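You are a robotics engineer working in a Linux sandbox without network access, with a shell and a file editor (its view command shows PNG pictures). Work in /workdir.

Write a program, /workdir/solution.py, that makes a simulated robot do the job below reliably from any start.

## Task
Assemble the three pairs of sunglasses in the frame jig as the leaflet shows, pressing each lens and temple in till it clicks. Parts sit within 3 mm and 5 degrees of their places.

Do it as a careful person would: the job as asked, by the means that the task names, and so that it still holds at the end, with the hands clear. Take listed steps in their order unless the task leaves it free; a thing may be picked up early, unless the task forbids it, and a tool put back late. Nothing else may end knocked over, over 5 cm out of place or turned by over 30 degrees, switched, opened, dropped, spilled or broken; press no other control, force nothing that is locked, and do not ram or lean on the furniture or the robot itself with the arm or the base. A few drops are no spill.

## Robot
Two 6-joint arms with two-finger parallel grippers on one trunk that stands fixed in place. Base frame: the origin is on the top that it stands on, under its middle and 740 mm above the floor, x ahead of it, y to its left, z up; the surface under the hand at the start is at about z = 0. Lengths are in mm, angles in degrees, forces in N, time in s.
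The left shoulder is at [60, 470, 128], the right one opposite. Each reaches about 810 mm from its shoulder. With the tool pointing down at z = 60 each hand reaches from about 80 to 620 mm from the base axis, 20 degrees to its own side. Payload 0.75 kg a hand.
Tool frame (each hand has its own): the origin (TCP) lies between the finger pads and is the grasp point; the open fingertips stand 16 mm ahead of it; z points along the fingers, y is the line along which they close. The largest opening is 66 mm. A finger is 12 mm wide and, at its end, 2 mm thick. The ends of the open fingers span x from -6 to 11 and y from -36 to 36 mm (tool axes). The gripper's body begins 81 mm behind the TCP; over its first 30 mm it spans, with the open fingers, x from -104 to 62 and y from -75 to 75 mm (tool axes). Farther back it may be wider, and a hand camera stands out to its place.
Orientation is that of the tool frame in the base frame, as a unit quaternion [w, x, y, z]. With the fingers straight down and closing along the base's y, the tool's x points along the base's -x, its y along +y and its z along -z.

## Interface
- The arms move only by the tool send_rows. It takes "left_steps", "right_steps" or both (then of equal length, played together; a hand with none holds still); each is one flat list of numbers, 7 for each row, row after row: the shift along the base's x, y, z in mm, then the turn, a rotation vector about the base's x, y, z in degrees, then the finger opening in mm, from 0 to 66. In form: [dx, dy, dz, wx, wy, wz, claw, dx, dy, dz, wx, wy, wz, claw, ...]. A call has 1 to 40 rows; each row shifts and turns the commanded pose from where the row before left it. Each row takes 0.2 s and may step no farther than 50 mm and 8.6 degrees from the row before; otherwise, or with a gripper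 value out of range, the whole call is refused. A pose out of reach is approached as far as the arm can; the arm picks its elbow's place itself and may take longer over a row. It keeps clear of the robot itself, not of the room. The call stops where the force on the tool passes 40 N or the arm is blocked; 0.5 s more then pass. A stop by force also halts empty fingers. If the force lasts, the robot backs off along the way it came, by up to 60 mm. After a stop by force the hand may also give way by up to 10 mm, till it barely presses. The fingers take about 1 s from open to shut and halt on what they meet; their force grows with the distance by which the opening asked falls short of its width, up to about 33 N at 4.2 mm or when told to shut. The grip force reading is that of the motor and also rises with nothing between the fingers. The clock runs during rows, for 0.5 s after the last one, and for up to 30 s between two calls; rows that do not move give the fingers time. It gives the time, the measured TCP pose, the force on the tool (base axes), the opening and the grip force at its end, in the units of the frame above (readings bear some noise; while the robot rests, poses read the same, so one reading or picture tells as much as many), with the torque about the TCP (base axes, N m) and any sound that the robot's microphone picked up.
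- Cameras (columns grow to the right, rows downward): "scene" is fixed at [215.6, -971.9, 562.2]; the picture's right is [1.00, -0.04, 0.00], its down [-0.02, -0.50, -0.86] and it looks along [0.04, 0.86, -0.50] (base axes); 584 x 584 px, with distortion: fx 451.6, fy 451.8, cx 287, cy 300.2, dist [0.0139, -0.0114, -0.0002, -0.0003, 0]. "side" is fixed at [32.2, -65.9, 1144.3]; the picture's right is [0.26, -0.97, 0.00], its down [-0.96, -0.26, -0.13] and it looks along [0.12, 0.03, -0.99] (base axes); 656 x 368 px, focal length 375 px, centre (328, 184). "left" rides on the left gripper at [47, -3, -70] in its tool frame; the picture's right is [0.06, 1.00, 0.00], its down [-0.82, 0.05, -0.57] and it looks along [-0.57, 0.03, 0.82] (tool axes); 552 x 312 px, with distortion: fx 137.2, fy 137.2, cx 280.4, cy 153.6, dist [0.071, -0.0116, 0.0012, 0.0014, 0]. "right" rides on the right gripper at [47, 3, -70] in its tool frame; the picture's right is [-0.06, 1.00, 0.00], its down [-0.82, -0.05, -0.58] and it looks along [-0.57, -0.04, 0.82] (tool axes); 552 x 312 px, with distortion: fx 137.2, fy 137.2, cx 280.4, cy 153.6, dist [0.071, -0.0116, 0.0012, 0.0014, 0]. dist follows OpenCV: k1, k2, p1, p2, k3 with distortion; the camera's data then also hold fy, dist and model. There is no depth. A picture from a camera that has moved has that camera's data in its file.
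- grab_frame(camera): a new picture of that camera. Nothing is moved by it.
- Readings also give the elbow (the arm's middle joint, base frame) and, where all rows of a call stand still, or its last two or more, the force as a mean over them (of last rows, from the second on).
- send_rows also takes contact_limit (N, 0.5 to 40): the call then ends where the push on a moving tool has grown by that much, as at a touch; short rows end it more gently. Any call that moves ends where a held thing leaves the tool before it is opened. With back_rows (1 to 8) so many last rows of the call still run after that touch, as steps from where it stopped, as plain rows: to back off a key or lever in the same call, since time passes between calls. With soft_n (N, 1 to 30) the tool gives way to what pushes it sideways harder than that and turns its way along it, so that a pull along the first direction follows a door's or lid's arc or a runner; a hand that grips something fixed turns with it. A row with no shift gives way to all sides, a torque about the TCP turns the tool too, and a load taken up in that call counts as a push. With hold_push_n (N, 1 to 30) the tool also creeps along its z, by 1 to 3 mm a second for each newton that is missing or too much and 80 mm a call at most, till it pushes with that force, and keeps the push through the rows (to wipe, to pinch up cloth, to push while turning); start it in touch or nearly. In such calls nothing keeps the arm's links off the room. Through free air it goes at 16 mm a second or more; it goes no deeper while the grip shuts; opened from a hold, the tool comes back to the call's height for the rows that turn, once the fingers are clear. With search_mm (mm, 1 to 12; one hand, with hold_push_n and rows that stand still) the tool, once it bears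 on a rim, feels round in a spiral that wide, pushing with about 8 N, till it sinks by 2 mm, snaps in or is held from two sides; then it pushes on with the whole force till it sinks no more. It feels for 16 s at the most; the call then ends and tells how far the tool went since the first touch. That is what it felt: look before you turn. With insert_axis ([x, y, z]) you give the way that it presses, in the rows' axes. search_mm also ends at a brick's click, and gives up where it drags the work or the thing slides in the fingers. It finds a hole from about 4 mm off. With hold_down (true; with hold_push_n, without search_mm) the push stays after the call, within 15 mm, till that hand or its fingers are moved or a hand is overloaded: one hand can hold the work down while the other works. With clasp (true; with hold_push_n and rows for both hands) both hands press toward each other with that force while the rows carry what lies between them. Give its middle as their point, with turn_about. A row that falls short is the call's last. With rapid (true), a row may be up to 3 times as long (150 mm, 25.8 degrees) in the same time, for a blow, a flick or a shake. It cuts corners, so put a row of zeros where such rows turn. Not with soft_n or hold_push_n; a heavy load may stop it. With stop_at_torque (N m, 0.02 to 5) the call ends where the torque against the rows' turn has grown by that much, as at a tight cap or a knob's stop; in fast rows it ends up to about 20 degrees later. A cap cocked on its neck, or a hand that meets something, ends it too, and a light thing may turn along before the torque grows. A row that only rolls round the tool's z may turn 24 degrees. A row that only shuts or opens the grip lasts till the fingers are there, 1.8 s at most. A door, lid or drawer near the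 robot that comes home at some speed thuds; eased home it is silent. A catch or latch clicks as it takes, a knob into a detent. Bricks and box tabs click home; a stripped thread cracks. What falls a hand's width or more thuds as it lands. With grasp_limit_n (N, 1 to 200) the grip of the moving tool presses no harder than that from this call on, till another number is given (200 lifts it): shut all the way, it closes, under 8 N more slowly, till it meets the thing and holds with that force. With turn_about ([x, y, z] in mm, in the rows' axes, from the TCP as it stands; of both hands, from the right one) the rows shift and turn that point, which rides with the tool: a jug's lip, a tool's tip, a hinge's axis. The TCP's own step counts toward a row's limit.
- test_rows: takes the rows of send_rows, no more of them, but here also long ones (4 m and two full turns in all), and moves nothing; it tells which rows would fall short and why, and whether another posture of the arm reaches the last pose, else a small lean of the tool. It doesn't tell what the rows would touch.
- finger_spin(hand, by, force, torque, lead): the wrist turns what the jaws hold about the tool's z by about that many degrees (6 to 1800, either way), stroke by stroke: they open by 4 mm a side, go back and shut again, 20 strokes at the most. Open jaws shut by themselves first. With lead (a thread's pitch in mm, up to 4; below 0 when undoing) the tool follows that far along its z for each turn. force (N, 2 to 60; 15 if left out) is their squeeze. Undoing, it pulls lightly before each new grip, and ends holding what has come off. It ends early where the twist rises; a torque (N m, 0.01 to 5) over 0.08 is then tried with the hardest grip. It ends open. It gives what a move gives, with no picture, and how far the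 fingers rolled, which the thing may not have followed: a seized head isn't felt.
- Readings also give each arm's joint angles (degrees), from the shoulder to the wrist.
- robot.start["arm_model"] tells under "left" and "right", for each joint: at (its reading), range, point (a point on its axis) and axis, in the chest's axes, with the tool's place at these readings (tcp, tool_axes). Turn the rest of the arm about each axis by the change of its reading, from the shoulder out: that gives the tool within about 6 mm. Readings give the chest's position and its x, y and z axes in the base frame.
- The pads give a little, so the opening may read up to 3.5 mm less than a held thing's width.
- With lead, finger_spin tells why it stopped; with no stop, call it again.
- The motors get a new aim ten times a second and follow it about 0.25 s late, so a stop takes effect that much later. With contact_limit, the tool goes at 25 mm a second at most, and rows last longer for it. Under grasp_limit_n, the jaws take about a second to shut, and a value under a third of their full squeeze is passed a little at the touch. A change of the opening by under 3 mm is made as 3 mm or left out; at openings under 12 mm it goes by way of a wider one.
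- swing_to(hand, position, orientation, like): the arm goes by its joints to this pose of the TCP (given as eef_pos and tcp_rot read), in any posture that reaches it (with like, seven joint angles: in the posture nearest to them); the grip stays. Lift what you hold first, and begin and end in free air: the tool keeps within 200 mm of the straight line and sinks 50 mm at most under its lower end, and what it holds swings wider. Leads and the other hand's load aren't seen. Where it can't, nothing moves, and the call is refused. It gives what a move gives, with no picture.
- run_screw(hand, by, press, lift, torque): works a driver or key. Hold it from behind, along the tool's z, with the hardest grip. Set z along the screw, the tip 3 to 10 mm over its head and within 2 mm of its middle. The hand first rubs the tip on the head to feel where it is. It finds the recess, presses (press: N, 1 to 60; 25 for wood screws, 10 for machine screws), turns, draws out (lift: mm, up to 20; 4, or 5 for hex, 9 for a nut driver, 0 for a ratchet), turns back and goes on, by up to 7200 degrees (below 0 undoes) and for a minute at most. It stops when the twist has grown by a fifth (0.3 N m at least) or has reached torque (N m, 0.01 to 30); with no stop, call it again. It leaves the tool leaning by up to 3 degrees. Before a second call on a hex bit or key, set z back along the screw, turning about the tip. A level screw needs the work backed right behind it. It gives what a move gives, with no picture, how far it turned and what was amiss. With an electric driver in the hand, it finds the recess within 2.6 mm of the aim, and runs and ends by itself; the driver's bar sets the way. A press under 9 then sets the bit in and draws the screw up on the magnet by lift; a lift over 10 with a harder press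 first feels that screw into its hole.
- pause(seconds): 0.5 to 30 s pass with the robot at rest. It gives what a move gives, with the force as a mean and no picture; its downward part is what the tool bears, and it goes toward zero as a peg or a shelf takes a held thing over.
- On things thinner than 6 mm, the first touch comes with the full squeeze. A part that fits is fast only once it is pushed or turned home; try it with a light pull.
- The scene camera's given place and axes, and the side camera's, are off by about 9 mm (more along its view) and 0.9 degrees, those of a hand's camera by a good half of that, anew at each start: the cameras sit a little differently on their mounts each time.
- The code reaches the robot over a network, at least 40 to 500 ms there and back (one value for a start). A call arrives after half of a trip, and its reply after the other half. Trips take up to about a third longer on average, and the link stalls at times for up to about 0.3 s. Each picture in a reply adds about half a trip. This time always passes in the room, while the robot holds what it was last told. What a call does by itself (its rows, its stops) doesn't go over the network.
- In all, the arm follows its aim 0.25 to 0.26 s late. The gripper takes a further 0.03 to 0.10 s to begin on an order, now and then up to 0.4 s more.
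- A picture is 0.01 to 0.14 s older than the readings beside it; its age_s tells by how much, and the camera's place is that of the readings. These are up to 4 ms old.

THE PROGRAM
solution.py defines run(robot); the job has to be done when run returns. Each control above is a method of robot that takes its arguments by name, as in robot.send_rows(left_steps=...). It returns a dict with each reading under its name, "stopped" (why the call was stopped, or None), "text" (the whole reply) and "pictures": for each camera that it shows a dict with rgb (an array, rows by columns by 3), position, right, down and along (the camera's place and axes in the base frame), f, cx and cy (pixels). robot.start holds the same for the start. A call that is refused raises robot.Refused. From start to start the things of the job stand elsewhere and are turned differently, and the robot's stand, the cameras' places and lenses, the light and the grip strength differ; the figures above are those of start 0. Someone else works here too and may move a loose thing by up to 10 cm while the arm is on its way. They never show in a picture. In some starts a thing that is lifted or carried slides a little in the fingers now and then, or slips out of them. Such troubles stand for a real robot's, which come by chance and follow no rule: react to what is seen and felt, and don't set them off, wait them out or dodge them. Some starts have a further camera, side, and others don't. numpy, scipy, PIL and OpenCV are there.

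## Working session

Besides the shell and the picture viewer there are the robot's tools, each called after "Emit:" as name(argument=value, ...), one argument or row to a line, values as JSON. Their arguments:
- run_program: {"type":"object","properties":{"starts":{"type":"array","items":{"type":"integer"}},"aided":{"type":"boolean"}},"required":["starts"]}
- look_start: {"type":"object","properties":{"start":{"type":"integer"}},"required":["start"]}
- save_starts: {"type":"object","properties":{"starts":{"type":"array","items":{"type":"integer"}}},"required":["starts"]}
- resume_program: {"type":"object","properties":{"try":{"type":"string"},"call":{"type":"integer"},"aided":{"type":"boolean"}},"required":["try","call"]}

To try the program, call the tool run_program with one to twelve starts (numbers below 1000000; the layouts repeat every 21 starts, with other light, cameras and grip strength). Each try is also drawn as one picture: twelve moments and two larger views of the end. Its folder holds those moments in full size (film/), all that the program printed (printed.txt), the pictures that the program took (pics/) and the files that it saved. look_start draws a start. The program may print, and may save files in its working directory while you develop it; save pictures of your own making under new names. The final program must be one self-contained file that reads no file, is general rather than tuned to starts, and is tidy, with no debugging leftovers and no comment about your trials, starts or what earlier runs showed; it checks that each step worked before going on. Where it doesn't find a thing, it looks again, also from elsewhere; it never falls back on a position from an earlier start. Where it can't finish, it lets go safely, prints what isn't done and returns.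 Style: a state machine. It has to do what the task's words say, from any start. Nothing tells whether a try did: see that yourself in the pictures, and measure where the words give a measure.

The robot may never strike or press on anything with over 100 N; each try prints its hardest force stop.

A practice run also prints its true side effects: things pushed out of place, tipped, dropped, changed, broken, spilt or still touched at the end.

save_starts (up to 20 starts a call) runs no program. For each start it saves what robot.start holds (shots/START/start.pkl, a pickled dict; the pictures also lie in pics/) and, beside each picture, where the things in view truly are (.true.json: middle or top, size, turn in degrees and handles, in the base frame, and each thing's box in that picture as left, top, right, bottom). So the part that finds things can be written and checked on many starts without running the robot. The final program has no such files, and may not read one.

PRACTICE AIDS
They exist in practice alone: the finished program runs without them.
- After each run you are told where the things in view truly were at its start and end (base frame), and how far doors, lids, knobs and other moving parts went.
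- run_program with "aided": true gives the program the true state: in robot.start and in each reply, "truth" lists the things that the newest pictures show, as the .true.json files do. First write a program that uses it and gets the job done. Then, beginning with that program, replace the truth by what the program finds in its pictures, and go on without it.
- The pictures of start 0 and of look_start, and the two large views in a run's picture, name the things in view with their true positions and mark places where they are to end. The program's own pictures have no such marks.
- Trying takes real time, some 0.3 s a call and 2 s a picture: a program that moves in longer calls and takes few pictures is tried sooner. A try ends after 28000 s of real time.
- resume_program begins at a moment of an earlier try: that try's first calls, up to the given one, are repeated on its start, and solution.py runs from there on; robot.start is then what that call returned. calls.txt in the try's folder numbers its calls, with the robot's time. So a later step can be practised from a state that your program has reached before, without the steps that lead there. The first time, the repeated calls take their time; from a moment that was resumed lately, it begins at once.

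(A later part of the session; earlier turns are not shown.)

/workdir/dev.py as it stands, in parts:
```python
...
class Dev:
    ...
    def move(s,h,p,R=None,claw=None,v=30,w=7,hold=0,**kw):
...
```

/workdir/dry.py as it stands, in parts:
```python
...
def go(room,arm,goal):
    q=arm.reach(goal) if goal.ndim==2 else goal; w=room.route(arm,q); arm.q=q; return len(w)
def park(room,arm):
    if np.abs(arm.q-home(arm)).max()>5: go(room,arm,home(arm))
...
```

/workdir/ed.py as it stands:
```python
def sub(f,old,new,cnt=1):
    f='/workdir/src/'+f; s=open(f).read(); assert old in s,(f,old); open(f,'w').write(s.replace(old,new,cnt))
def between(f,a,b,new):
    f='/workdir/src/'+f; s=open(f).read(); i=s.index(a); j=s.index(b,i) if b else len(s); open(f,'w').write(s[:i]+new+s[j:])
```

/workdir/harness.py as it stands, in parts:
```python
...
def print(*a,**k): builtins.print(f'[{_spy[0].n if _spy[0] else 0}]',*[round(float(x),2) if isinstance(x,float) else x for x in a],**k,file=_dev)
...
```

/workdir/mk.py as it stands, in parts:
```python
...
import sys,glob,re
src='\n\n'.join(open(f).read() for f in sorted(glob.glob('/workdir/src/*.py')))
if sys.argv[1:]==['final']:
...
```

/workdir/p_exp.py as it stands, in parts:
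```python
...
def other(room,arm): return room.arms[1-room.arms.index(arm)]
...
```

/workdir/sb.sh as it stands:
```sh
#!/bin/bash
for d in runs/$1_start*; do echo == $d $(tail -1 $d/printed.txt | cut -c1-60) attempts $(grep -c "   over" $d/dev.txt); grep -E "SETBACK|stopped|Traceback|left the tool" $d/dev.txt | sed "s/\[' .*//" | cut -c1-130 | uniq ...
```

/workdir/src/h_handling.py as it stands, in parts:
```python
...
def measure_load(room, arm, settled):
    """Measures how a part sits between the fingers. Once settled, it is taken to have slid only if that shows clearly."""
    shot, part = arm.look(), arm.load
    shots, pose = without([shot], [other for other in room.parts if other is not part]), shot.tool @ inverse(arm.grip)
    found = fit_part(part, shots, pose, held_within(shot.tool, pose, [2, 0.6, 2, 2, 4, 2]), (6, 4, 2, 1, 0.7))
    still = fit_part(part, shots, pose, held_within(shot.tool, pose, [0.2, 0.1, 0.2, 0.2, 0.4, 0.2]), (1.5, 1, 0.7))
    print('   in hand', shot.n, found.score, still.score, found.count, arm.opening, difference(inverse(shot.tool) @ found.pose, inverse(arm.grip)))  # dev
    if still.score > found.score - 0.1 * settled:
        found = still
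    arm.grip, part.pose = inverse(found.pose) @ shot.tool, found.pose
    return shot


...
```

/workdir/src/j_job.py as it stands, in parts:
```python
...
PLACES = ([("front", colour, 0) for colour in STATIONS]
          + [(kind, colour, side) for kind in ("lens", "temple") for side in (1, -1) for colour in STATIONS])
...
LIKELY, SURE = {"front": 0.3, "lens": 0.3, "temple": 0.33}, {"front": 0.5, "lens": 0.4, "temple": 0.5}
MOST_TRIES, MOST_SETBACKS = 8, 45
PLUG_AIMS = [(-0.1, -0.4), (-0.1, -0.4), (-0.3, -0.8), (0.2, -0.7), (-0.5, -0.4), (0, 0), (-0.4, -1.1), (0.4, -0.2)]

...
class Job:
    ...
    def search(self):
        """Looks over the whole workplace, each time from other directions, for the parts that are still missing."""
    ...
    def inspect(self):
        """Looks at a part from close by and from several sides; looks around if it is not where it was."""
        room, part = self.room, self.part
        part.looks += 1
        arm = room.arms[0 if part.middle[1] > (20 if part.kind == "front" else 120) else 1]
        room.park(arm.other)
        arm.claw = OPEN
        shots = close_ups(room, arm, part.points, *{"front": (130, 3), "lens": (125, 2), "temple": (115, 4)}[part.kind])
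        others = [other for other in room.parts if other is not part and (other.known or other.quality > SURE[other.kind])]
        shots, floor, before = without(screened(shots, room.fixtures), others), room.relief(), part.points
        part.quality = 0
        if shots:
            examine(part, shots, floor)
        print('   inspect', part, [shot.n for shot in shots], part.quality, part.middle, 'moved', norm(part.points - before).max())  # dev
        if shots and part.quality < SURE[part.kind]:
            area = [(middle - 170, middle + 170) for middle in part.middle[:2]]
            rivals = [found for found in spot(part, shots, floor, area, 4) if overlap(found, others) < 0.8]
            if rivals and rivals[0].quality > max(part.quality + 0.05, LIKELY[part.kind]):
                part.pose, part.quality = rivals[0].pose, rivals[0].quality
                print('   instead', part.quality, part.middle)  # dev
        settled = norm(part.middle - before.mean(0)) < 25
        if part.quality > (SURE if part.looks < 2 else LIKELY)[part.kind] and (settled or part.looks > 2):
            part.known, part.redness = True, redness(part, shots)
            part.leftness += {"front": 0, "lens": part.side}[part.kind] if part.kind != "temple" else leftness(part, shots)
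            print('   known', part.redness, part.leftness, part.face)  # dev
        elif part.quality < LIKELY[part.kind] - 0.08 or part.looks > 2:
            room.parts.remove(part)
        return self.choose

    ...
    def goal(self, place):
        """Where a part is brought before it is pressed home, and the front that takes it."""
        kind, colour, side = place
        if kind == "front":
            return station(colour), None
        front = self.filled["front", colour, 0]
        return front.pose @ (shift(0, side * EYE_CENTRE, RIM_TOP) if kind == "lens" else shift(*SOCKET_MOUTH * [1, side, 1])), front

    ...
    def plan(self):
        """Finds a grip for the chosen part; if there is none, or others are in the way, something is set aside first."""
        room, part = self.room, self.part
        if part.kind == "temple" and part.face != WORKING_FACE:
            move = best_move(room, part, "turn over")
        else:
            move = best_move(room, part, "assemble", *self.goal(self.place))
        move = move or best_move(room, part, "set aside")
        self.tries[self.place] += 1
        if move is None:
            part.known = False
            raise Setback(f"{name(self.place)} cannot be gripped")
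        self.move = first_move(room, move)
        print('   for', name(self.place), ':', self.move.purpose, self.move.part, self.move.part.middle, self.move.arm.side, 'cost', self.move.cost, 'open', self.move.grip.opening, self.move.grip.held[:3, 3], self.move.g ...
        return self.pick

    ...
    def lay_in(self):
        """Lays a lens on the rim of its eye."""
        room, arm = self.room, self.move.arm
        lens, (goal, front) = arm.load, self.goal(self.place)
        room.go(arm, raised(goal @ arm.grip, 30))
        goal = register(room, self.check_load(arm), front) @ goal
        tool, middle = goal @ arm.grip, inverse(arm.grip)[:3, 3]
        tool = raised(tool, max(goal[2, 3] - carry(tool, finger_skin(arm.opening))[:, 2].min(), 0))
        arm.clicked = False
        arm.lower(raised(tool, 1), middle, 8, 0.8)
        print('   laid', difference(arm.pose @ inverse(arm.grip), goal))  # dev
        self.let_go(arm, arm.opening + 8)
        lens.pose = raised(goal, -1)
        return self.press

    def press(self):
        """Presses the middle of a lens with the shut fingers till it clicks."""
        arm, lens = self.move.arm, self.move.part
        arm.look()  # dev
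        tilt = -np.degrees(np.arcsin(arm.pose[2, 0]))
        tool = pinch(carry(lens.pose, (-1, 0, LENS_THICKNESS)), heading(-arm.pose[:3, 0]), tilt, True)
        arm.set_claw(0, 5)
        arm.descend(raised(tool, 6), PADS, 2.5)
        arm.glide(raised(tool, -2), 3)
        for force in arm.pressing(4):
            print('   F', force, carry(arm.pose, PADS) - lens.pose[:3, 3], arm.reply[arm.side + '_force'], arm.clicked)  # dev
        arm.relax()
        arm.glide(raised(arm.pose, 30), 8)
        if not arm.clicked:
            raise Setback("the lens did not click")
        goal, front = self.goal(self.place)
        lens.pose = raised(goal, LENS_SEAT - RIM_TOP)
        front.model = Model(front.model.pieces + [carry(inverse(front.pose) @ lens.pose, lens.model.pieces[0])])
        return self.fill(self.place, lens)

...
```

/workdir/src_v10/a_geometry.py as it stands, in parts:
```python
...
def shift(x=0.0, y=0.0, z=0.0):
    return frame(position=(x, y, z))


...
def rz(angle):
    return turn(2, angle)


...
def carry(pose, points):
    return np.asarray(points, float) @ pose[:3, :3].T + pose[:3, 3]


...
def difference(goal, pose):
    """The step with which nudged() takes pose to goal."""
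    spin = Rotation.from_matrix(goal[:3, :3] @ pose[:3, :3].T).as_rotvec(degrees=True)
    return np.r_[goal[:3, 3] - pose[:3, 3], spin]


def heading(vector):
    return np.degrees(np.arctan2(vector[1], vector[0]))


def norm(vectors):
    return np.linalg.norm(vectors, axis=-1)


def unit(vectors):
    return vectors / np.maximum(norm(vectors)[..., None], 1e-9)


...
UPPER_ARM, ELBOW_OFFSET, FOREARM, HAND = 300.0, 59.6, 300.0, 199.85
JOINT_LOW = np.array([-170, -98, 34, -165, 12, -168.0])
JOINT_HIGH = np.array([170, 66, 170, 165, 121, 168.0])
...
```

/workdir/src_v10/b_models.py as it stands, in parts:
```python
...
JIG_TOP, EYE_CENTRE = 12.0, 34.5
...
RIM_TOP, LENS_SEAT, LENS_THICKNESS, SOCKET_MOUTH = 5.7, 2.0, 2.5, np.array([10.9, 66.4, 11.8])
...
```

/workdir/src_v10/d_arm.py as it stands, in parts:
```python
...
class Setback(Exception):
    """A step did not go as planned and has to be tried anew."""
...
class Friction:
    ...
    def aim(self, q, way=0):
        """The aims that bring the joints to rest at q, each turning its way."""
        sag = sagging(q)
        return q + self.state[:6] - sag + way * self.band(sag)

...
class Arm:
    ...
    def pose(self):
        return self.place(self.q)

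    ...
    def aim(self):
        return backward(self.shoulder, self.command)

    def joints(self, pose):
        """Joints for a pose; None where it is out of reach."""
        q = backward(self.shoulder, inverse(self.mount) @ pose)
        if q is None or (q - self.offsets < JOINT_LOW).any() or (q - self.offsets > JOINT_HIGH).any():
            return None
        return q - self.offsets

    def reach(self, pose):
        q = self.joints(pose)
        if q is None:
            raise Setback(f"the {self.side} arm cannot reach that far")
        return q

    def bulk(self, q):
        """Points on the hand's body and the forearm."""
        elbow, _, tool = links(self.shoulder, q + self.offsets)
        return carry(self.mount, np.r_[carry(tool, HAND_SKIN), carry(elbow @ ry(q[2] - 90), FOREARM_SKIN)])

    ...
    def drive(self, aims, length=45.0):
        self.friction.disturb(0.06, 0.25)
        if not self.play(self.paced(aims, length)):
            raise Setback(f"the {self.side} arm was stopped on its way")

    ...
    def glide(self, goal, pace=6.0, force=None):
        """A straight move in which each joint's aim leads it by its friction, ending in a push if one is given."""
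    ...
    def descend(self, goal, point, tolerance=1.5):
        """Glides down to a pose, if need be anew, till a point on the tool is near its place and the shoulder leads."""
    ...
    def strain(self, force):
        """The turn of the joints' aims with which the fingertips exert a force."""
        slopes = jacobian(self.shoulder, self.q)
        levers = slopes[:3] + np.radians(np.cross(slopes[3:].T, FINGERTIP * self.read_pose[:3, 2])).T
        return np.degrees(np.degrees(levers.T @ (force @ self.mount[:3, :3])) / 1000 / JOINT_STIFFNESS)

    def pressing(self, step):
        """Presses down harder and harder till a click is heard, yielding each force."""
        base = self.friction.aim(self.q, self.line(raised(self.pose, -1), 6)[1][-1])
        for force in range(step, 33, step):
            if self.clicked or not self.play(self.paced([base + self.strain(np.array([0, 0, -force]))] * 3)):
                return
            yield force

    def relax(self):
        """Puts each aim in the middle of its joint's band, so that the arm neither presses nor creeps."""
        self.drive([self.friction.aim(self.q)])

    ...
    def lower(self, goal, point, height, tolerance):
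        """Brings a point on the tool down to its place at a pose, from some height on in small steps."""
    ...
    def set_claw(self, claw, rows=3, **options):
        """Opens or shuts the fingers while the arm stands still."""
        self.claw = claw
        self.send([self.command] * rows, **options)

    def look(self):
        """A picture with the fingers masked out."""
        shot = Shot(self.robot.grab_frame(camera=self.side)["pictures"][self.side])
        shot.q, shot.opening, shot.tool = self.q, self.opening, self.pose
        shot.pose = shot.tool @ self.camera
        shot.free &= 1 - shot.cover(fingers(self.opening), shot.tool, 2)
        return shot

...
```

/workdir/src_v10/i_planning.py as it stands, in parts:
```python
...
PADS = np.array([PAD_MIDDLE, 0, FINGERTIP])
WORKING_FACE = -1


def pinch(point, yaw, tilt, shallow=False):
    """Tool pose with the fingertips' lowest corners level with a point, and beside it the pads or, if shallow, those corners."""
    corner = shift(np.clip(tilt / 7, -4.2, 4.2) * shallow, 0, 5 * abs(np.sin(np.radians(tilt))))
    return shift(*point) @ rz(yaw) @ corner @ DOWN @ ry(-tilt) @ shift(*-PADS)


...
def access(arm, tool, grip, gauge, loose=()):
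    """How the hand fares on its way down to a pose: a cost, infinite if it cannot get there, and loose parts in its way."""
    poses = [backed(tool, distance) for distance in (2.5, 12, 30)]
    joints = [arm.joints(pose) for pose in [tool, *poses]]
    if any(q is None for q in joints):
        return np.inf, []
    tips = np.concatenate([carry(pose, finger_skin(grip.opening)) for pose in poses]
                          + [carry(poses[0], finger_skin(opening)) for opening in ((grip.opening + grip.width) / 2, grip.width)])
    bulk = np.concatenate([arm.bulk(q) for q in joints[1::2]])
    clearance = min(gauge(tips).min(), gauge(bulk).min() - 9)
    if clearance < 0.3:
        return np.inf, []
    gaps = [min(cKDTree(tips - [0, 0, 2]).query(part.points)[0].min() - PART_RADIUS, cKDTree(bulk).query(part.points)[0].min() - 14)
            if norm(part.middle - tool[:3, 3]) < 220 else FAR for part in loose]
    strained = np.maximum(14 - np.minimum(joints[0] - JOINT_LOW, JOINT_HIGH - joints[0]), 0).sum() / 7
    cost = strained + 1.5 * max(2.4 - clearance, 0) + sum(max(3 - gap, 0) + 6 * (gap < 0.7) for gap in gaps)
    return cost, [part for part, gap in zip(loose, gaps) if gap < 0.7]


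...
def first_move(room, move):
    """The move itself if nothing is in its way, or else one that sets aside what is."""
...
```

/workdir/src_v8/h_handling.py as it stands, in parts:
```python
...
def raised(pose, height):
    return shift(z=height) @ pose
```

```bash
cd /workdir && cat > /tmp/e9.py <<'EOF'
import sys; sys.path.insert(0,'/workdir')
from ed import *
between('d_arm.py','''    def reach(self, pose):''','''    def bulk(self, q):''','''    def reach(self, pose):
        """Joints for a pose or, where that is just too far, for one a little nearer."""
        inward = unit(carry(self.mount, self.shoulder) - carry(pose, (0, 0, -HAND)))
        for way in np.arange(0, 12, 0.25):
            q = self.joints(shift(*way * inward) @ pose)
            if q is not None:
                return q
        raise Setback(f"the {self.side} arm cannot reach that far")

''')
sub('d_arm.py','''    def relax(self):''','''    def rub(self, radius, force):
        """Moves the fingertips once round a small circle while they press down."""
        turns = np.linspace(0, 540, 19)
        spiral = [rz(turn) @ shift(radius * min(turn, 540 - turn, 90) / 90) @ rz(-turn) for turn in turns]
        path = np.array([self.reach(step @ self.pose) for step in spiral])
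        ways = np.clip(np.diff(path, axis=0) / 0.02, -1, 1)
        self.drive([self.friction.aim(q, way) + self.strain(np.array([0, 0, -force])) for q, way in zip(path[1:], ways)])

    def relax(self):''')
sub('d_arm.py','''    def pressing(self, step):
        """Presses down harder and harder till a click is heard, yielding each force."""''','''    def pressing(self, step, most=32):
        """Presses down harder and harder till a click is heard, yielding each force."""''')
sub('d_arm.py','range(step, 33, step)','range(step, most + 1, step)')
sub('i_planning.py','''    strained = np.maximum(14 - np.minimum(joints[0] - JOINT_LOW, JOINT_HIGH - joints[0]), 0).sum() / 7
''','''    strained = np.maximum(EASE - np.minimum(joints - JOINT_LOW, JOINT_HIGH - joints).min(0), 0).sum() / 7
''')
sub('i_planning.py','''WORKING_FACE = -1
''','''WORKING_FACE = -1
EASE = np.array([14, 14, 22, 14, 14, 14])
''')
sub('h_handling.py','0.1 * settled:','0.1 * (settled or part.kind == "lens"):')
sub('j_job.py','arm.lower(raised(tool, 1), middle, 8, 0.8)','arm.lower(tool, middle, 9, 0.8)')
between('j_job.py','''        """Presses the middle of a lens with the shut fingers till it clicks."""''','''        goal, front = self.goal(self.place)
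        lens.pose = raised(goal, LENS_SEAT''','''        """Presses the middle of a lens with the shut fingers till it clicks; if it will not, it is rubbed into the eye."""
        arm, lens = self.move.arm, self.move.part
        arm.look()  # dev
        held = lens.pose @ self.move.grip.held
        tool = pinch(carry(lens.pose, (-1, 0, LENS_THICKNESS)), heading(-held[:3, 0]), -np.degrees(np.arcsin(held[2, 0])), True)
        if norm(difference(arm.pose, tool)[:3]) > 50:
            self.room.park(arm.other)
            self.room.go(arm, raised(tool, 30))
        arm.set_claw(0, 5)
        for radius, most in LENS_PRESSES:
            arm.descend(raised(tool, 6), PADS, 2.5)
            arm.glide(raised(tool, -2), 3)
            if radius:
                arm.rub(radius, 3)
            for force in arm.pressing(4, most):
                print('   F', force, carry(arm.pose, PADS) - lens.pose[:3, 3], arm.reply[arm.side + '_force'], arm.clicked)  # dev
            arm.relax()
            arm.glide(raised(arm.pose, 30), 8)
            if arm.clicked:
                break
            arm.look()  # dev
        else:
            raise Setback("the lens did not click")
''')
sub('j_job.py','''PLUG_AIMS =''','''LENS_PRESSES = [(0, 20), (0, 28), (2.5, 28), (4, 32), (0, 36)]
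PLUG_AIMS =''')
sub('j_job.py','''        self.move = first_move(room, move)
''','''        if part.kind == "lens" and norm(difference(part.pose, self.goal(self.place)[0])[:2]) < 3:
            self.move, move.arm.clicked = move, False
            return self.press
        self.move = first_move(room, move)
''')
sub('j_job.py','''        others = [other for other in room.parts if other is not part and (other.known or other.quality > SURE[other.kind])]
''','''        others = [other for other in room.parts if other is not part and (other.known or other.quality > SURE[other.kind])
                  and (part.kind, other.kind) != ("lens", "front")]
''')
EOF
python /tmp/e9.py && python mk.py && python dry.py 2>&1 | tail -3; cat > hook.py <<'EOF'
globals()['MOST_SETBACKS']=8
def _reg(room,shot,front,_r=register,_g=np.random.default_rng(int(os.getcwd().split('start')[-1]))):
    step=_r(room,shot,front); a=_g.uniform(0,360); d=_g.uniform(2,4); w=_g.uniform(-8,8); L=[x.load for x in room.arms if x.load][0]
    c=carry(front.pose,(0,L.side*EYE_CENTRE,0)); print('   INJECT',round(d*np.cos(np.radians(a)),1),round(d*np.sin(np.radians(a)),1),round(w))
    return rz(a)@shift(d)@rz(-a)@shift(*c)@rz(w)@shift(*-c)@step
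globals()['register']=_reg
PLACES[:]=[p for p in PLACES if p[0]!='temple']
def _spot(shape,*a,_s=spot): return [] if shape.kind=='temple' else _s(shape,*a)
globals()['spot']=_spot
EOF
```

```text
(no output)
```

```bash
cd /workdir && cat > hook.py <<'EOF'
globals()['MOST_SETBACKS']=12
def _reg(room,shot,front,_r=register,_g=np.random.default_rng(int(os.getcwd().split('start')[-1]))):
    step=_r(room,shot,front); L=[x.load for x in room.arms if x.load][0]
    if L.kind!='lens' or hasattr(L,'injected') or _g.random()<.5: return step
    L.injected=1; a=_g.uniform(0,360); d=_g.uniform(2,4); w=_g.uniform(-8,8)
    c=carry(front.pose,(0,L.side*EYE_CENTRE,0)); print('   INJECT',round(d*np.cos(np.radians(a)),1),round(d*np.sin(np.radians(a)),1),round(w))
    return rz(a)@shift(d)@rz(-a)@shift(*c)@rz(w)@shift(*-c)@step
globals()['register']=_reg
EOF
grep -n "__dict__\|vars(" p_plain.py | head -3
```

```text
6:    if type(o).__name__ in globals() and hasattr(o,'__dict__') and not callable(o):
8:        for k,v in o.__dict__.items(): d[k]=to_plain({a:b for a,b in v.items() if a!='pictures'} if k=='reply' else v,memo)
```

Emit:
run_program(
  starts=[23,24,25,26,29,30,31,33,35,37],
  aided=true,
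)

```text
start 23: the program ran to its end; ended at 1702 s after 895 calls; force stops 0; side effects: none; picture: runs/039_start23/film.png
truly, at the start (base frame, mm): black sunglass front middle [339.0, 246.0, 24.0], turned 82.0 degrees; brown sunglass front middle [469.0, 316.0, 16.0], turned 171.0 degrees; red sunglass front middle [376.0, -41.0, 23.0], turned -165.0 degrees; green left-hand lens middle [430.0, -143.0, 25.0], turned -90.0 degrees; green right-hand lens middle [430.0, -217.0, 25.0], turned -90.0 degrees; orange left-hand lens middle [278.0, -143.0, 25.0], turned -90.0 degrees; orange right-hand lens middle [278.0, -217.0, 25.0], turned -90.0 degrees; grey left-hand lens middle [354.0, -143.0, 25.0], turned -90.0 degrees; grey right-hand lens middle [354.0, -217.0, 25.0], turned -90.0 degrees; black left-hand plug-in temple middle [352.0, -419.0, 3.0], turned 145.0 degrees; black right-hand plug-in temple middle [311.0, -377.0, 3.0], turned -112.0 degrees; brown left-hand plug-in temple middle [515.0, -276.0, 4.0], turned -60.0 degrees; brown right-hand plug-in temple middle [222.0, -85.0, 3.0], turned 177.0 degrees; red left-hand plug-in temple middle [609.0, -347.0, 4.0], turned -68.0 degrees; red right-hand plug-in temple middle [164.0, -319.0, 3.0], turned -150.0 degrees; temple holder middle [375.0, -322.0, 17.0], turned -90.0 degrees
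truly, at the end (base frame, mm): black sunglass front middle [275.0, 19.0, 18.0], turned -90.0 degrees; brown sunglass front middle [355.0, 20.0, 18.0], turned -90.0 degrees; red sunglass front middle [435.0, 20.0, 18.0], turned -90.0 degrees; green left-hand lens middle [274.0, 54.0, 15.0], turned -90.0 degrees; green right-hand lens middle [275.0, -15.0, 15.0], turned -90.0 degrees; orange left-hand lens middle [354.0, 55.0, 15.0], turned -90.0 degrees; orange right-hand lens middle [355.0, -14.0, 15.0], turned -90.0 degrees; grey left-hand lens middle [434.0, 55.0, 15.0], turned -90.0 degrees; grey right-hand lens middle [435.0, -14.0, 15.0], turned -90.0 degrees; black left-hand plug-in temple middle [270.0, 80.0, 92.0], turned -90.0 degrees; black right-hand plug-in temple middle [271.0, -41.0, 92.0], turned -88.0 degrees; brown left-hand plug-in temple middle [350.0, 81.0, 92.0], turned -91.0 degrees; brown right-hand plug-in temple middle [351.0, -40.0, 92.0], turned -90.0 degrees; red left-hand plug-in temple middle [430.0, 81.0, 92.0], turned -91.0 degrees; red right-hand plug-in temple middle [431.0, -39.0, 92.0], turned -91.0 degrees; temple holder middle [375.0, -322.0, 17.0], turned -90.0 degrees
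filled 15 setbacks 0 t 1702.1

start 24: the program ran to its end; ended at 1385 s after 897 calls; force stops 0; side effects: none; picture: runs/039_start24/film.png
truly, at the start (base frame, mm): black sunglass front middle [311.0, -17.0, 18.0], turned 175.0 degrees; brown sunglass front middle [328.0, 274.0, 23.0], turned -180.0 degrees; red sunglass front middle [293.0, 81.0, 24.0], turned 179.0 degrees; green left-hand lens middle [397.0, -138.0, 25.0], turned -85.0 degrees; green right-hand lens middle [404.0, -211.0, 25.0], turned -85.0 degrees; orange left-hand lens middle [246.0, -151.0, 25.0], turned -85.0 degrees; orange right-hand lens middle [253.0, -225.0, 25.0], turned -85.0 degrees; grey left-hand lens middle [322.0, -145.0, 25.0], turned -85.0 degrees; grey right-hand lens middle [328.0, -218.0, 25.0], turned -85.0 degrees; black left-hand plug-in temple middle [156.0, -301.0, 4.0], turned 64.0 degrees; black right-hand plug-in temple middle [413.0, -449.0, 3.0], turned 115.0 degrees; brown left-hand plug-in temple middle [552.0, -243.0, 4.0], turned -117.0 degrees; brown right-hand plug-in temple middle [393.0, -455.0, 12.0], turned 124.0 degrees; red left-hand plug-in temple middle [585.0, -316.0, 4.0], turned -30.0 degrees; red right-hand plug-in temple middle [552.0, -384.0, 3.0], turned 179.0 degrees; cotton mop middle [415.0, 490.0, 9.0], turned -90.0 degrees
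truly, at the end (base frame, mm): black sunglass front middle [275.0, 20.0, 18.0], turned -90.0 degrees; brown sunglass front middle [355.0, 20.0, 18.0], turned -90.0 degrees; red sunglass front middle [435.0, 20.0, 18.0], turned -90.0 degrees; green left-hand lens middle [274.0, 55.0, 15.0], turned -90.0 degrees; green right-hand lens middle [275.0, -14.0, 15.0], turned -90.0 degrees; orange left-hand lens middle [354.0, 55.0, 15.0], turned -90.0 degrees; orange right-hand lens middle [355.0, -14.0, 15.0], turned -90.0 degrees; grey left-hand lens middle [434.0, 55.0, 15.0], turned -90.0 degrees; grey right-hand lens middle [435.0, -14.0, 15.0], turned -90.0 degrees; black left-hand plug-in temple middle [270.0, 81.0, 92.0], turned -90.0 degrees; black right-hand plug-in temple middle [271.0, -40.0, 92.0], turned -90.0 degrees; brown left-hand plug-in temple middle [350.0, 81.0, 92.0], turned -91.0 degrees; brown right-hand plug-in temple middle [351.0, -40.0, 92.0], turned -90.0 degrees; red left-hand plug-in temple middle [430.0, 81.0, 92.0], turned -89.0 degrees; red right-hand plug-in temple middle [431.0, -40.0, 92.0], turned -90.0 degrees; temple holder middle [375.0, -322.0, 17.0], turned -90.0 degrees
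filled 15 setbacks 0 t 1385.2

start 25: the program ran to its end; ended at 1481 s after 996 calls; force stops 0; side effects: none; picture: runs/039_start25/film.png
truly, at the start (base frame, mm): black sunglass front middle [331.0, 20.0, 18.0], turned -156.0 degrees; brown sunglass front middle [352.0, 169.0, 23.0], turned 139.0 degrees; red sunglass front middle [112.0, 248.0, 15.0], turned 152.0 degrees; green left-hand lens middle [430.0, -143.0, 25.0], turned -90.0 degrees; green right-hand lens middle [430.0, -217.0, 25.0], turned -90.0 degrees; orange left-hand lens middle [278.0, -143.0, 25.0], turned -90.0 degrees; orange right-hand lens middle [278.0, -217.0, 25.0], turned -90.0 degrees; grey left-hand lens middle [354.0, -143.0, 25.0], turned -90.0 degrees; grey right-hand lens middle [354.0, -217.0, 25.0], turned -90.0 degrees; black left-hand plug-in temple middle [547.0, -368.0, 4.0], turned 100.0 degrees; black right-hand plug-in temple middle [346.0, -448.0, 3.0], turned -85.0 degrees; brown left-hand plug-in temple middle [129.0, -111.0, 4.0], turned -60.0 degrees; brown right-hand plug-in temple middle [209.0, -317.0, 3.0], turned -45.0 degrees; red left-hand plug-in temple middle [111.0, -290.0, 4.0], turned 72.0 degrees; red right-hand plug-in temple middle [192.0, -365.0, 3.0], turned 150.0 degrees; cotton mop middle [415.0, 490.0, 9.0], turned -90.0 degrees
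truly, at the end (base frame, mm): black sunglass front middle [275.0, 20.0, 18.0], turned -90.0 degrees; brown sunglass front middle [355.0, 19.0, 18.0], turned -90.0 degrees; red sunglass front middle [436.0, 20.0, 18.0], turned -90.0 degrees; green left-hand lens middle [274.0, 54.0, 15.0], turned -90.0 degrees; green right-hand lens middle [274.0, -15.0, 15.0], turned -90.0 degrees; orange left-hand lens middle [354.0, 54.0, 15.0], turned -90.0 degrees; orange right-hand lens middle [354.0, -15.0, 15.0], turned -91.0 degrees; grey left-hand lens middle [435.0, 55.0, 15.0], turned -90.0 degrees; grey right-hand lens middle [435.0, -15.0, 15.0], turned -90.0 degrees; black left-hand plug-in temple middle [270.0, 80.0, 92.0], turned -90.0 degrees; black right-hand plug-in temple middle [270.0, -41.0, 92.0], turned -88.0 degrees; brown left-hand plug-in temple middle [350.0, 80.0, 92.0], turned -91.0 degrees; brown right-hand plug-in temple middle [350.0, -41.0, 92.0], turned -89.0 degrees; red left-hand plug-in temple middle [431.0, 81.0, 92.0], turned -92.0 degrees; red right-hand plug-in temple middle [431.0, -40.0, 92.0], turned -91.0 degrees; new felt wheel middle [305.0, 540.0, 10.0], turned -90.0 degrees
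filled 15 setbacks 0 t 1480.7

start 26: the program ran to its end; ended at 1721 s after 920 calls; force stops 0; side effects: none; picture: runs/039_start26/film.png
truly, at the start (base frame, mm): black sunglass front middle [331.0, 372.0, 19.0], turned 114.0 degrees; brown sunglass front middle [182.0, 87.0, 13.0], turned -161.0 degrees; red sunglass front middle [235.0, 339.0, 21.0], turned 125.0 degrees; green left-hand lens middle [427.0, -148.0, 25.0], turned -90.0 degrees; green right-hand lens middle [427.0, -221.0, 25.0], turned -90.0 degrees; orange left-hand lens middle [275.0, -148.0, 25.0], turned -90.0 degrees; orange right-hand lens middle [275.0, -222.0, 25.0], turned -90.0 degrees; grey left-hand lens middle [351.0, -148.0, 25.0], turned -90.0 degrees; grey right-hand lens middle [351.0, -221.0, 25.0], turned -90.0 degrees; black left-hand plug-in temple middle [568.0, -267.0, 4.0], turned -78.0 degrees; black right-hand plug-in temple middle [268.0, -391.0, 3.0], turned 67.0 degrees; brown left-hand plug-in temple middle [195.0, -121.0, 4.0], turned -38.0 degrees; brown right-hand plug-in temple middle [477.0, -401.0, 3.0], turned -112.0 degrees; red left-hand plug-in temple middle [105.0, -278.0, 4.0], turned -89.0 degrees; red right-hand plug-in temple middle [278.0, -445.0, 5.0], turned 122.0 degrees; sunglasses leaflet middle [610.0, 42.0, 133.0], turned -87.0 degrees
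truly, at the end (base frame, mm): black sunglass front middle [275.0, 20.0, 18.0], turned -90.0 degrees; brown sunglass front middle [355.0, 19.0, 18.0], turned -90.0 degrees; red sunglass front middle [435.0, 19.0, 18.0], turned -90.0 degrees; green left-hand lens middle [274.0, 54.0, 15.0], turned -90.0 degrees; green right-hand lens middle [274.0, -15.0, 15.0], turned -91.0 degrees; orange left-hand lens middle [354.0, 54.0, 15.0], turned -90.0 degrees; orange right-hand lens middle [355.0, -15.0, 15.0], turned -89.0 degrees; grey left-hand lens middle [434.0, 54.0, 15.0], turned -90.0 degrees; grey right-hand lens middle [434.0, -15.0, 15.0], turned -90.0 degrees; black left-hand plug-in temple middle [270.0, 80.0, 92.0], turned -92.0 degrees; black right-hand plug-in temple middle [270.0, -40.0, 92.0], turned -92.0 degrees; brown left-hand plug-in temple middle [350.0, 80.0, 92.0], turned -92.0 degrees; brown right-hand plug-in temple middle [351.0, -41.0, 92.0], turned -89.0 degrees; red left-hand plug-in temple middle [430.0, 80.0, 92.0], turned -92.0 degrees; red right-hand plug-in temple middle [430.0, -41.0, 92.0], turned -89.0 degrees; temple holder middle [375.0, -321.0, 17.0], turned -90.0 degrees
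filled 15 setbacks 0 t 1721.0

start 29: the program ran to its end; ended at 1752 s after 885 calls; force stops 0; side effects: none; picture: runs/039_start29/film.png
truly, at the start (base frame, mm): black sunglass front middle [202.0, 19.0, 13.0], turned 75.0 degrees; brown sunglass front middle [372.0, 183.0, 12.0], turned 176.0 degrees; red sunglass front middle [397.0, 66.0, 22.0], turned -172.0 degrees; green left-hand lens middle [386.0, -135.0, 25.0], turned -92.0 degrees; green right-hand lens middle [384.0, -209.0, 25.0], turned -92.0 degrees; orange left-hand lens middle [234.0, -131.0, 25.0], turned -92.0 degrees; orange right-hand lens middle [232.0, -204.0, 25.0], turned -92.0 degrees; grey left-hand lens middle [310.0, -133.0, 25.0], turned -92.0 degrees; grey right-hand lens middle [308.0, -207.0, 25.0], turned -92.0 degrees; black left-hand plug-in temple middle [492.0, -336.0, 6.0], turned 115.0 degrees; black right-hand plug-in temple middle [494.0, -269.0, 3.0], turned -15.0 degrees; brown left-hand plug-in temple middle [392.0, -422.0, 4.0], turned -105.0 degrees; brown right-hand plug-in temple middle [366.0, -308.0, 38.0], turned 53.0 degrees; red left-hand plug-in temple middle [199.0, -368.0, 4.0], turned 27.0 degrees; red right-hand plug-in temple middle [456.0, -367.0, 2.0], turned 159.0 degrees; lens rest middle [309.0, -170.0, 12.0], turned -92.0 degrees
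truly, at the end (base frame, mm): black sunglass front middle [276.0, 19.0, 18.0], turned -90.0 degrees; brown sunglass front middle [356.0, 19.0, 18.0], turned -90.0 degrees; red sunglass front middle [435.0, 20.0, 18.0], turned -90.0 degrees; green left-hand lens middle [275.0, 54.0, 15.0], turned -90.0 degrees; green right-hand lens middle [275.0, -15.0, 15.0], turned -90.0 degrees; orange left-hand lens middle [355.0, 54.0, 15.0], turned -90.0 degrees; orange right-hand lens middle [355.0, -15.0, 15.0], turned -90.0 degrees; grey left-hand lens middle [434.0, 55.0, 15.0], turned -90.0 degrees; grey right-hand lens middle [435.0, -15.0, 15.0], turned -90.0 degrees; black left-hand plug-in temple middle [271.0, 79.0, 92.0], turned -90.0 degrees; black right-hand plug-in temple middle [271.0, -41.0, 92.0], turned -88.0 degrees; brown left-hand plug-in temple middle [350.0, 80.0, 92.0], turned -92.0 degrees; brown right-hand plug-in temple middle [351.0, -41.0, 92.0], turned -90.0 degrees; red left-hand plug-in temple middle [430.0, 80.0, 92.0], turned -90.0 degrees; red right-hand plug-in temple middle [431.0, -40.0, 92.0], turned -92.0 degrees; new felt wheel middle [305.0, 540.0, 10.0], turned -90.0 degrees
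filled 15 setbacks 1 t 1751.5

start 30: the program ran to its end; ended at 1441 s after 962 calls; force stops 0; side effects: none; picture: runs/039_start30/film.png
truly, at the start (base frame, mm): black sunglass front middle [345.0, 27.0, 18.0], turned -28.0 degrees; brown sunglass front middle [415.0, 268.0, 24.0], turned -101.0 degrees; red sunglass front middle [312.0, 332.0, 24.0], turned -168.0 degrees; green left-hand lens middle [430.0, -143.0, 25.0], turned -90.0 degrees; green right-hand lens middle [430.0, -217.0, 25.0], turned -90.0 degrees; orange left-hand lens middle [278.0, -143.0, 25.0], turned -90.0 degrees; orange right-hand lens middle [278.0, -217.0, 25.0], turned -90.0 degrees; grey left-hand lens middle [354.0, -143.0, 25.0], turned -90.0 degrees; grey right-hand lens middle [354.0, -217.0, 25.0], turned -90.0 degrees; black left-hand plug-in temple middle [568.0, -283.0, 4.0], turned -167.0 degrees; black right-hand plug-in temple middle [512.0, -176.0, 3.0], turned 151.0 degrees; brown left-hand plug-in temple middle [481.0, -72.0, 4.0], turned 144.0 degrees; brown right-hand plug-in temple middle [166.0, -153.0, 3.0], turned 28.0 degrees; red left-hand plug-in temple middle [257.0, -421.0, 4.0], turned -152.0 degrees; red right-hand plug-in temple middle [192.0, -295.0, 3.0], turned 82.0 degrees; temple holder middle [375.0, -322.0, 17.0], turned -90.0 degrees
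truly, at the end (base frame, mm): black sunglass front middle [275.0, 19.0, 18.0], turned -90.0 degrees; brown sunglass front middle [356.0, 20.0, 18.0], turned -90.0 degrees; red sunglass front middle [435.0, 20.0, 18.0], turned -90.0 degrees; green left-hand lens middle [274.0, 54.0, 15.0], turned -90.0 degrees; green right-hand lens middle [274.0, -15.0, 15.0], turned -89.0 degrees; orange left-hand lens middle [355.0, 55.0, 15.0], turned -90.0 degrees; orange right-hand lens middle [355.0, -15.0, 15.0], turned -90.0 degrees; grey left-hand lens middle [434.0, 55.0, 15.0], turned -90.0 degrees; grey right-hand lens middle [434.0, -15.0, 15.0], turned -90.0 degrees; black left-hand plug-in temple middle [270.0, 80.0, 92.0], turned -91.0 degrees; black right-hand plug-in temple middle [270.0, -41.0, 92.0], turned -89.0 degrees; brown left-hand plug-in temple middle [351.0, 81.0, 92.0], turned -92.0 degrees; brown right-hand plug-in temple middle [351.0, -40.0, 92.0], turned -91.0 degrees; red left-hand plug-in temple middle [430.0, 81.0, 92.0], turned -92.0 degrees; red right-hand plug-in temple middle [430.0, -40.0, 92.0], turned -92.0 degrees; temple holder middle [375.0, -322.0, 17.0], turned -90.0 degrees
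filled 15 setbacks 0 t 1440.5

start 31: the program ran to its end; ended at 1785 s after 1119 calls; force stops 3, the hardest at 41 N; side effects: none; picture: runs/039_start31/film.png
truly, at the start (base frame, mm): black sunglass front middle [283.0, 62.0, 22.0], turned -21.0 degrees; brown sunglass front middle [157.0, 255.0, 15.0], turned -87.0 degrees; red sunglass front middle [254.0, 345.0, 20.0], turned -82.0 degrees; green left-hand lens middle [383.0, -147.0, 25.0], turned -92.0 degrees; green right-hand lens middle [381.0, -221.0, 25.0], turned -92.0 degrees; orange left-hand lens middle [232.0, -143.0, 25.0], turned -92.0 degrees; orange right-hand lens middle [229.0, -216.0, 25.0], turned -92.0 degrees; grey left-hand lens middle [307.0, -145.0, 25.0], turned -92.0 degrees; grey right-hand lens middle [305.0, -218.0, 25.0], turned -92.0 degrees; black left-hand plug-in temple middle [103.0, -279.0, 4.0], turned 178.0 degrees; black right-hand plug-in temple middle [602.0, -292.0, 3.0], turned 10.0 degrees; brown left-hand plug-in temple middle [403.0, -86.0, 10.0], turned 101.0 degrees; brown right-hand plug-in temple middle [499.0, -410.0, 3.0], turned 43.0 degrees; red left-hand plug-in temple middle [304.0, -431.0, 4.0], turned -138.0 degrees; red right-hand plug-in temple middle [319.0, -348.0, 4.0], turned -87.0 degrees; lens rest middle [307.0, -182.0, 12.0], turned -92.0 degrees
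truly, at the end (base frame, mm): black sunglass front middle [275.0, 20.0, 18.0], turned -90.0 degrees; brown sunglass front middle [355.0, 20.0, 18.0], turned -90.0 degrees; red sunglass front middle [435.0, 19.0, 18.0], turned -90.0 degrees; green left-hand lens middle [274.0, 54.0, 15.0], turned -90.0 degrees; green right-hand lens middle [274.0, -12.0, 18.0], turned -90.0 degrees; orange left-hand lens middle [354.0, 54.0, 15.0], turned -90.0 degrees; orange right-hand lens middle [354.0, -15.0, 15.0], turned -90.0 degrees; grey left-hand lens middle [434.0, 54.0, 15.0], turned -89.0 degrees; grey right-hand lens middle [434.0, -15.0, 15.0], turned -89.0 degrees; black left-hand plug-in temple middle [270.0, 80.0, 92.0], turned -92.0 degrees; black right-hand plug-in temple middle [270.0, -41.0, 92.0], turned -90.0 degrees; brown left-hand plug-in temple middle [350.0, 80.0, 92.0], turned -91.0 degrees; brown right-hand plug-in temple middle [351.0, -41.0, 92.0], turned -90.0 degrees; red left-hand plug-in temple middle [430.0, 80.0, 92.0], turned -90.0 degrees; red right-hand plug-in temple middle [431.0, -41.0, 92.0], turned -90.0 degrees; new felt wheel middle [305.0, 540.0, 10.0], turned -90.0 degrees
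filled 14 setbacks 3 t 1784.9

start 33: the program ran to its end; ended at 1793 s after 1213 calls; force stops 2, the hardest at 40 N; side effects: none; picture: runs/039_start33/film.png
truly, at the start (base frame, mm): black sunglass front middle [336.0, 223.0, 12.0], turned -175.0 degrees; brown sunglass front middle [459.0, -67.0, 18.0], turned 54.0 degrees; red sunglass front middle [339.0, -4.0, 22.0], turned -79.0 degrees; green left-hand lens middle [430.0, -243.0, 25.0], turned -90.0 degrees; green right-hand lens middle [430.0, -317.0, 25.0], turned -90.0 degrees; orange left-hand lens middle [278.0, -243.0, 25.0], turned -90.0 degrees; orange right-hand lens middle [278.0, -317.0, 25.0], turned -90.0 degrees; grey left-hand lens middle [354.0, -243.0, 25.0], turned -90.0 degrees; grey right-hand lens middle [354.0, -317.0, 25.0], turned -90.0 degrees; black left-hand plug-in temple middle [393.0, -531.0, 4.0], turned -143.0 degrees; black right-hand plug-in temple middle [559.0, -460.0, 3.0], turned -67.0 degrees; brown left-hand plug-in temple middle [247.0, -463.0, 4.0], turned 144.0 degrees; brown right-hand plug-in temple middle [530.0, -334.0, 5.0], turned -61.0 degrees; red left-hand plug-in temple middle [229.0, -161.0, 14.0], turned 89.0 degrees; red right-hand plug-in temple middle [248.0, -382.0, 8.0], turned 118.0 degrees; front rest middle [314.0, 127.0, 9.0], turned -81.0 degrees
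truly, at the end (base frame, mm): black sunglass front middle [275.0, -81.0, 18.0], turned -90.0 degrees; brown sunglass front middle [356.0, -80.0, 18.0], turned -90.0 degrees; red sunglass front middle [436.0, -80.0, 18.0], turned -90.0 degrees; green left-hand lens middle [274.0, -46.0, 15.0], turned -90.0 degrees; green right-hand lens middle [274.0, -115.0, 15.0], turned -91.0 degrees; orange left-hand lens middle [355.0, -45.0, 15.0], turned -90.0 degrees; orange right-hand lens middle [355.0, -114.0, 15.0], turned -90.0 degrees; grey left-hand lens middle [434.0, -49.0, 18.0], turned -89.0 degrees; grey right-hand lens middle [435.0, -115.0, 15.0], turned -90.0 degrees; black left-hand plug-in temple middle [270.0, -20.0, 92.0], turned -93.0 degrees; black right-hand plug-in temple middle [270.0, -141.0, 92.0], turned -89.0 degrees; brown left-hand plug-in temple middle [351.0, -19.0, 92.0], turned -91.0 degrees; brown right-hand plug-in temple middle [351.0, -140.0, 92.0], turned -88.0 degrees; red left-hand plug-in temple middle [430.0, -19.0, 92.0], turned -92.0 degrees; red right-hand plug-in temple middle [431.0, -141.0, 92.0], turned -89.0 degrees; new felt wheel middle [305.0, 440.0, 10.0], turned -90.0 degrees
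filled 14 setbacks 2 t 1792.9

start 35: the program ran to its end; ended at 1421 s after 857 calls; force stops 0; side effects: none; picture: runs/039_start35/film.png
truly, at the start (base frame, mm): black sunglass front middle [204.0, 132.0, 6.0], turned 92.0 degrees; brown sunglass front middle [384.0, 298.0, 24.0], turned -97.0 degrees; red sunglass front middle [340.0, 86.0, 23.0], turned -141.0 degrees; green left-hand lens middle [441.0, -142.0, 25.0], turned -91.0 degrees; green right-hand lens middle [440.0, -215.0, 25.0], turned -91.0 degrees; orange left-hand lens middle [289.0, -140.0, 25.0], turned -91.0 degrees; orange right-hand lens middle [288.0, -213.0, 25.0], turned -91.0 degrees; grey left-hand lens middle [365.0, -141.0, 25.0], turned -91.0 degrees; grey right-hand lens middle [364.0, -214.0, 25.0], turned -91.0 degrees; black left-hand plug-in temple middle [523.0, -371.0, 4.0], turned 98.0 degrees; black right-hand plug-in temple middle [233.0, -359.0, 3.0], turned -19.0 degrees; brown left-hand plug-in temple middle [161.0, -258.0, 4.0], turned 82.0 degrees; brown right-hand plug-in temple middle [149.0, -110.0, 3.0], turned 64.0 degrees; red left-hand plug-in temple middle [511.0, -216.0, 6.0], turned 42.0 degrees; red right-hand plug-in temple middle [336.0, -393.0, 3.0], turned 77.0 degrees; temple holder middle [375.0, -322.0, 17.0], turned -90.0 degrees
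truly, at the end (base frame, mm): black sunglass front middle [275.0, 19.0, 18.0], turned -90.0 degrees; brown sunglass front middle [356.0, 20.0, 18.0], turned -90.0 degrees; red sunglass front middle [436.0, 21.0, 18.0], turned -90.0 degrees; green left-hand lens middle [274.0, 54.0, 15.0], turned -90.0 degrees; green right-hand lens middle [274.0, -15.0, 15.0], turned -90.0 degrees; orange left-hand lens middle [355.0, 55.0, 15.0], turned -90.0 degrees; orange right-hand lens middle [355.0, -14.0, 15.0], turned -90.0 degrees; grey left-hand lens middle [435.0, 55.0, 15.0], turned -90.0 degrees; grey right-hand lens middle [435.0, -14.0, 15.0], turned -90.0 degrees; black left-hand plug-in temple middle [270.0, 80.0, 92.0], turned -91.0 degrees; black right-hand plug-in temple middle [271.0, -41.0, 92.0], turned -90.0 degrees; brown left-hand plug-in temple middle [351.0, 81.0, 92.0], turned -94.0 degrees; brown right-hand plug-in temple middle [351.0, -40.0, 92.0], turned -90.0 degrees; red left-hand plug-in temple middle [431.0, 81.0, 92.0], turned -92.0 degrees; red right-hand plug-in temple middle [431.0, -39.0, 92.0], turned -92.0 degrees; temple holder middle [375.0, -322.0, 17.0], turned -90.0 degrees
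filled 15 setbacks 1 t 1420.6

start 37: the program ran to its end; ended at 2436 s after 1356 calls; force stops 1, the hardest at 40 N; side effects: none; picture: runs/039_start37/film.png
truly, at the start (base frame, mm): black sunglass front middle [314.0, -20.0, 18.0], turned 50.0 degrees; brown sunglass front middle [335.0, 213.0, 22.0], turned -54.0 degrees; red sunglass front middle [224.0, 322.0, 15.0], turned -154.0 degrees; green left-hand lens middle [436.0, -146.0, 25.0], turned -92.0 degrees; green right-hand lens middle [434.0, -220.0, 25.0], turned -92.0 degrees; orange left-hand lens middle [284.0, -142.0, 25.0], turned -92.0 degrees; orange right-hand lens middle [282.0, -215.0, 25.0], turned -92.0 degrees; grey left-hand lens middle [360.0, -144.0, 25.0], turned -92.0 degrees; grey right-hand lens middle [358.0, -217.0, 25.0], turned -92.0 degrees; black left-hand plug-in temple middle [173.0, -347.0, 4.0], turned -132.0 degrees; black right-hand plug-in temple middle [165.0, -224.0, 3.0], turned 149.0 degrees; brown left-hand plug-in temple middle [139.0, -132.0, 4.0], turned -93.0 degrees; brown right-hand plug-in temple middle [298.0, -435.0, 3.0], turned 3.0 degrees; red left-hand plug-in temple middle [555.0, -256.0, 4.0], turned -49.0 degrees; red right-hand plug-in temple middle [212.0, -406.0, 3.0], turned 10.0 degrees; cotton mop middle [415.0, 490.0, 9.0], turned -90.0 degrees
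truly, at the end (base frame, mm): black sunglass front middle [95.0, -17.0, 6.0], turned -65.0 degrees; brown sunglass front middle [355.0, 20.0, 18.0], turned -90.0 degrees; red sunglass front middle [435.0, 20.0, 18.0], turned -90.0 degrees; green left-hand lens middle [80.0, 14.0, 3.0], turned -66.0 degrees; green right-hand lens middle [109.0, -49.0, 5.0], turned -65.0 degrees; orange left-hand lens middle [354.0, 55.0, 15.0], turned -90.0 degrees; orange right-hand lens middle [354.0, -14.0, 15.0], turned -90.0 degrees; grey left-hand lens middle [434.0, 54.0, 15.0], turned -90.0 degrees; grey right-hand lens middle [435.0, -15.0, 15.0], turned -90.0 degrees; black left-hand plug-in temple middle [65.0, 36.0, 80.0], turned -67.0 degrees; black right-hand plug-in temple middle [180.0, -127.0, 3.0], turned -9.0 degrees; brown left-hand plug-in temple middle [350.0, 81.0, 92.0], turned -92.0 degrees; brown right-hand plug-in temple middle [351.0, -40.0, 92.0], turned -90.0 degrees; red left-hand plug-in temple middle [430.0, 80.0, 92.0], turned -92.0 degrees; red right-hand plug-in temple middle [430.0, -41.0, 92.0], turned -87.0 degrees; temple holder middle [375.0, -322.0, 17.0], turned -90.0 degrees
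filled 13 setbacks 8 t 2435.8
```

```bash
cd /workdir; ./sb.sh 039; cat > inj.py <<'EOF'
import re,sys,glob
for d in sorted(glob.glob('runs/'+sys.argv[1])):
    row=None
    for l in open(d+'/dev.txt'):
        m=re.search(r"for the (\w+) pair's (left|right) lens",l)
        if m: who=' '.join(m.groups())
        if 'INJECT' in l: row=f"{d[9:]} {who} {l.split('INJECT')[1].strip()}:"; k=0
        if row and '   F 4 ' in l: k+=1
        if row and ('DONE' in l or 'SETBACK' in l): print(row,'presses',k,l.split(']')[1].split('[')[0][:40].strip()); row=None
EOF
python inj.py '039*'
```

```text
== runs/039_start23 filled 15 setbacks 0 t 1702.1 attempts 12
== runs/039_start24 filled 15 setbacks 0 t 1385.2 attempts 9
== runs/039_start25 filled 15 setbacks 0 t 1480.7 attempts 18
== runs/039_start26 filled 15 setbacks 0 t 1721.0 attempts 11
== runs/039_start29 filled 15 setbacks 1 t 1751.5 attempts 9
1 [352] SETBACK the fingers did not get hold of a lens 
== runs/039_start30 filled 15 setbacks 0 t 1440.5 attempts 14
== runs/039_start31 filled 14 setbacks 3 t 1784.9 attempts 9
1 [171]    >> t=309.3 stopped in row 6 (left hand): the held thing left the tool; the commanded pose is now the measured one
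1 [171] SETBACK the left arm was stopped on its way 
1 [400]    >> t=650.3 stopped in row 3 (right hand): the force on the tool passed its limit at 40 N (the readings are from after the
1 [614]    >> t=946.9 stopped in row 2 (right hand): the force on the tool passed its limit at 41 N (the readings are from after the
1 [630]    >> t=968.5 stopped in row 2 (right hand): the force on the tool passed its limit at 40 N (the readings are from after the
1 [633] SETBACK the lens did not click 
1 [648] SETBACK a lens is no longer where it was 
== runs/039_start33 filled 14 setbacks 2 t 1792.9 attempts 16
1 [347]    >> t=599.9 stopped in row 2 (right hand): the force on the tool passed its limit at 40 N (the readings are from after the
1 [378]    >> t=643.0 stopped in row 2 (right hand): the force on the tool passed its limit at 40 N (the readings are from after the
1 [381] SETBACK the lens did not click 
1 [406] SETBACK the fingers did not get hold of a lens 
== runs/039_start35 filled 15 setbacks 1 t 1420.6 attempts 9
1 [647] SETBACK the front is not seen in its seat 
== runs/039_start37 filled 13 setbacks 8 t 2435.8 attempts 13
1 [501]    >> t=906.8 stopped in row 4 (right hand): the force on the tool passed its limit at 40 N (the readings are from after the
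1 [501] SETBACK the right arm was stopped on its way 
7 [1075] SETBACK the front is not seen in its seat 
start23 red left -1.4 -1.8 -6: presses 1 DONE the red pair's left lens
start23 brown left 1.5 -1.9 -5: presses 1 DONE the brown pair's left lens
start23 black left -2.8 0.5 -2: presses 1 DONE the black pair's left lens
start24 black left -3.1 -0.1 1: presses 1 DONE the black pair's left lens
start24 red right 3.0 1.8 5: presses 1 DONE the red pair's right lens
start24 brown right -3.3 2.1 -8: presses 1 DONE the brown pair's right lens
start24 black right -1.7 -1.2 -3: presses 1 DONE the black pair's right lens
start26 red right 1.2 -2.9 2: presses 2 DONE the red pair's right lens
start26 black right 1.4 2.7 -3: presses 2 DONE the black pair's right lens
start29 brown left -2.5 -0.3 -6: presses 1 DONE the brown pair's left lens
start30 red right 0.8 -3.7 -3: presses 1 DONE the red pair's right lens
start31 red left 3.0 1.4 0: presses 1 DONE the red pair's left lens
start31 brown left 2.0 0.5 -5: presses 1 DONE the brown pair's left lens
start31 black left -1.0 3.0 8: presses 3 DONE the black pair's left lens
start31 red right 0.7 2.8 -6: presses 2 DONE the red pair's right lens
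start33 brown left 2.1 -1.4 1: presses 1 DONE the brown pair's left lens
start33 red right -2.3 -0.6 0: presses 1 DONE the red pair's right lens
start35 black left 2.1 -0.7 -8: presses 1 DONE the black pair's left lens
start35 brown right 1.4 -3.5 5: presses 1 DONE the brown pair's right lens
start37 red left -1.1 -1.8 3: presses 1 DONE the red pair's left lens
start37 red right 2.2 0.9 -6: presses 1 DONE the red pair's right lens
start37 brown right -0.8 -2.4 -6: presses 1 DONE the brown pair's right lens
start37 black right 0.9 2.4 3: presses 0 SETBACK the right arm was stopped on it
```

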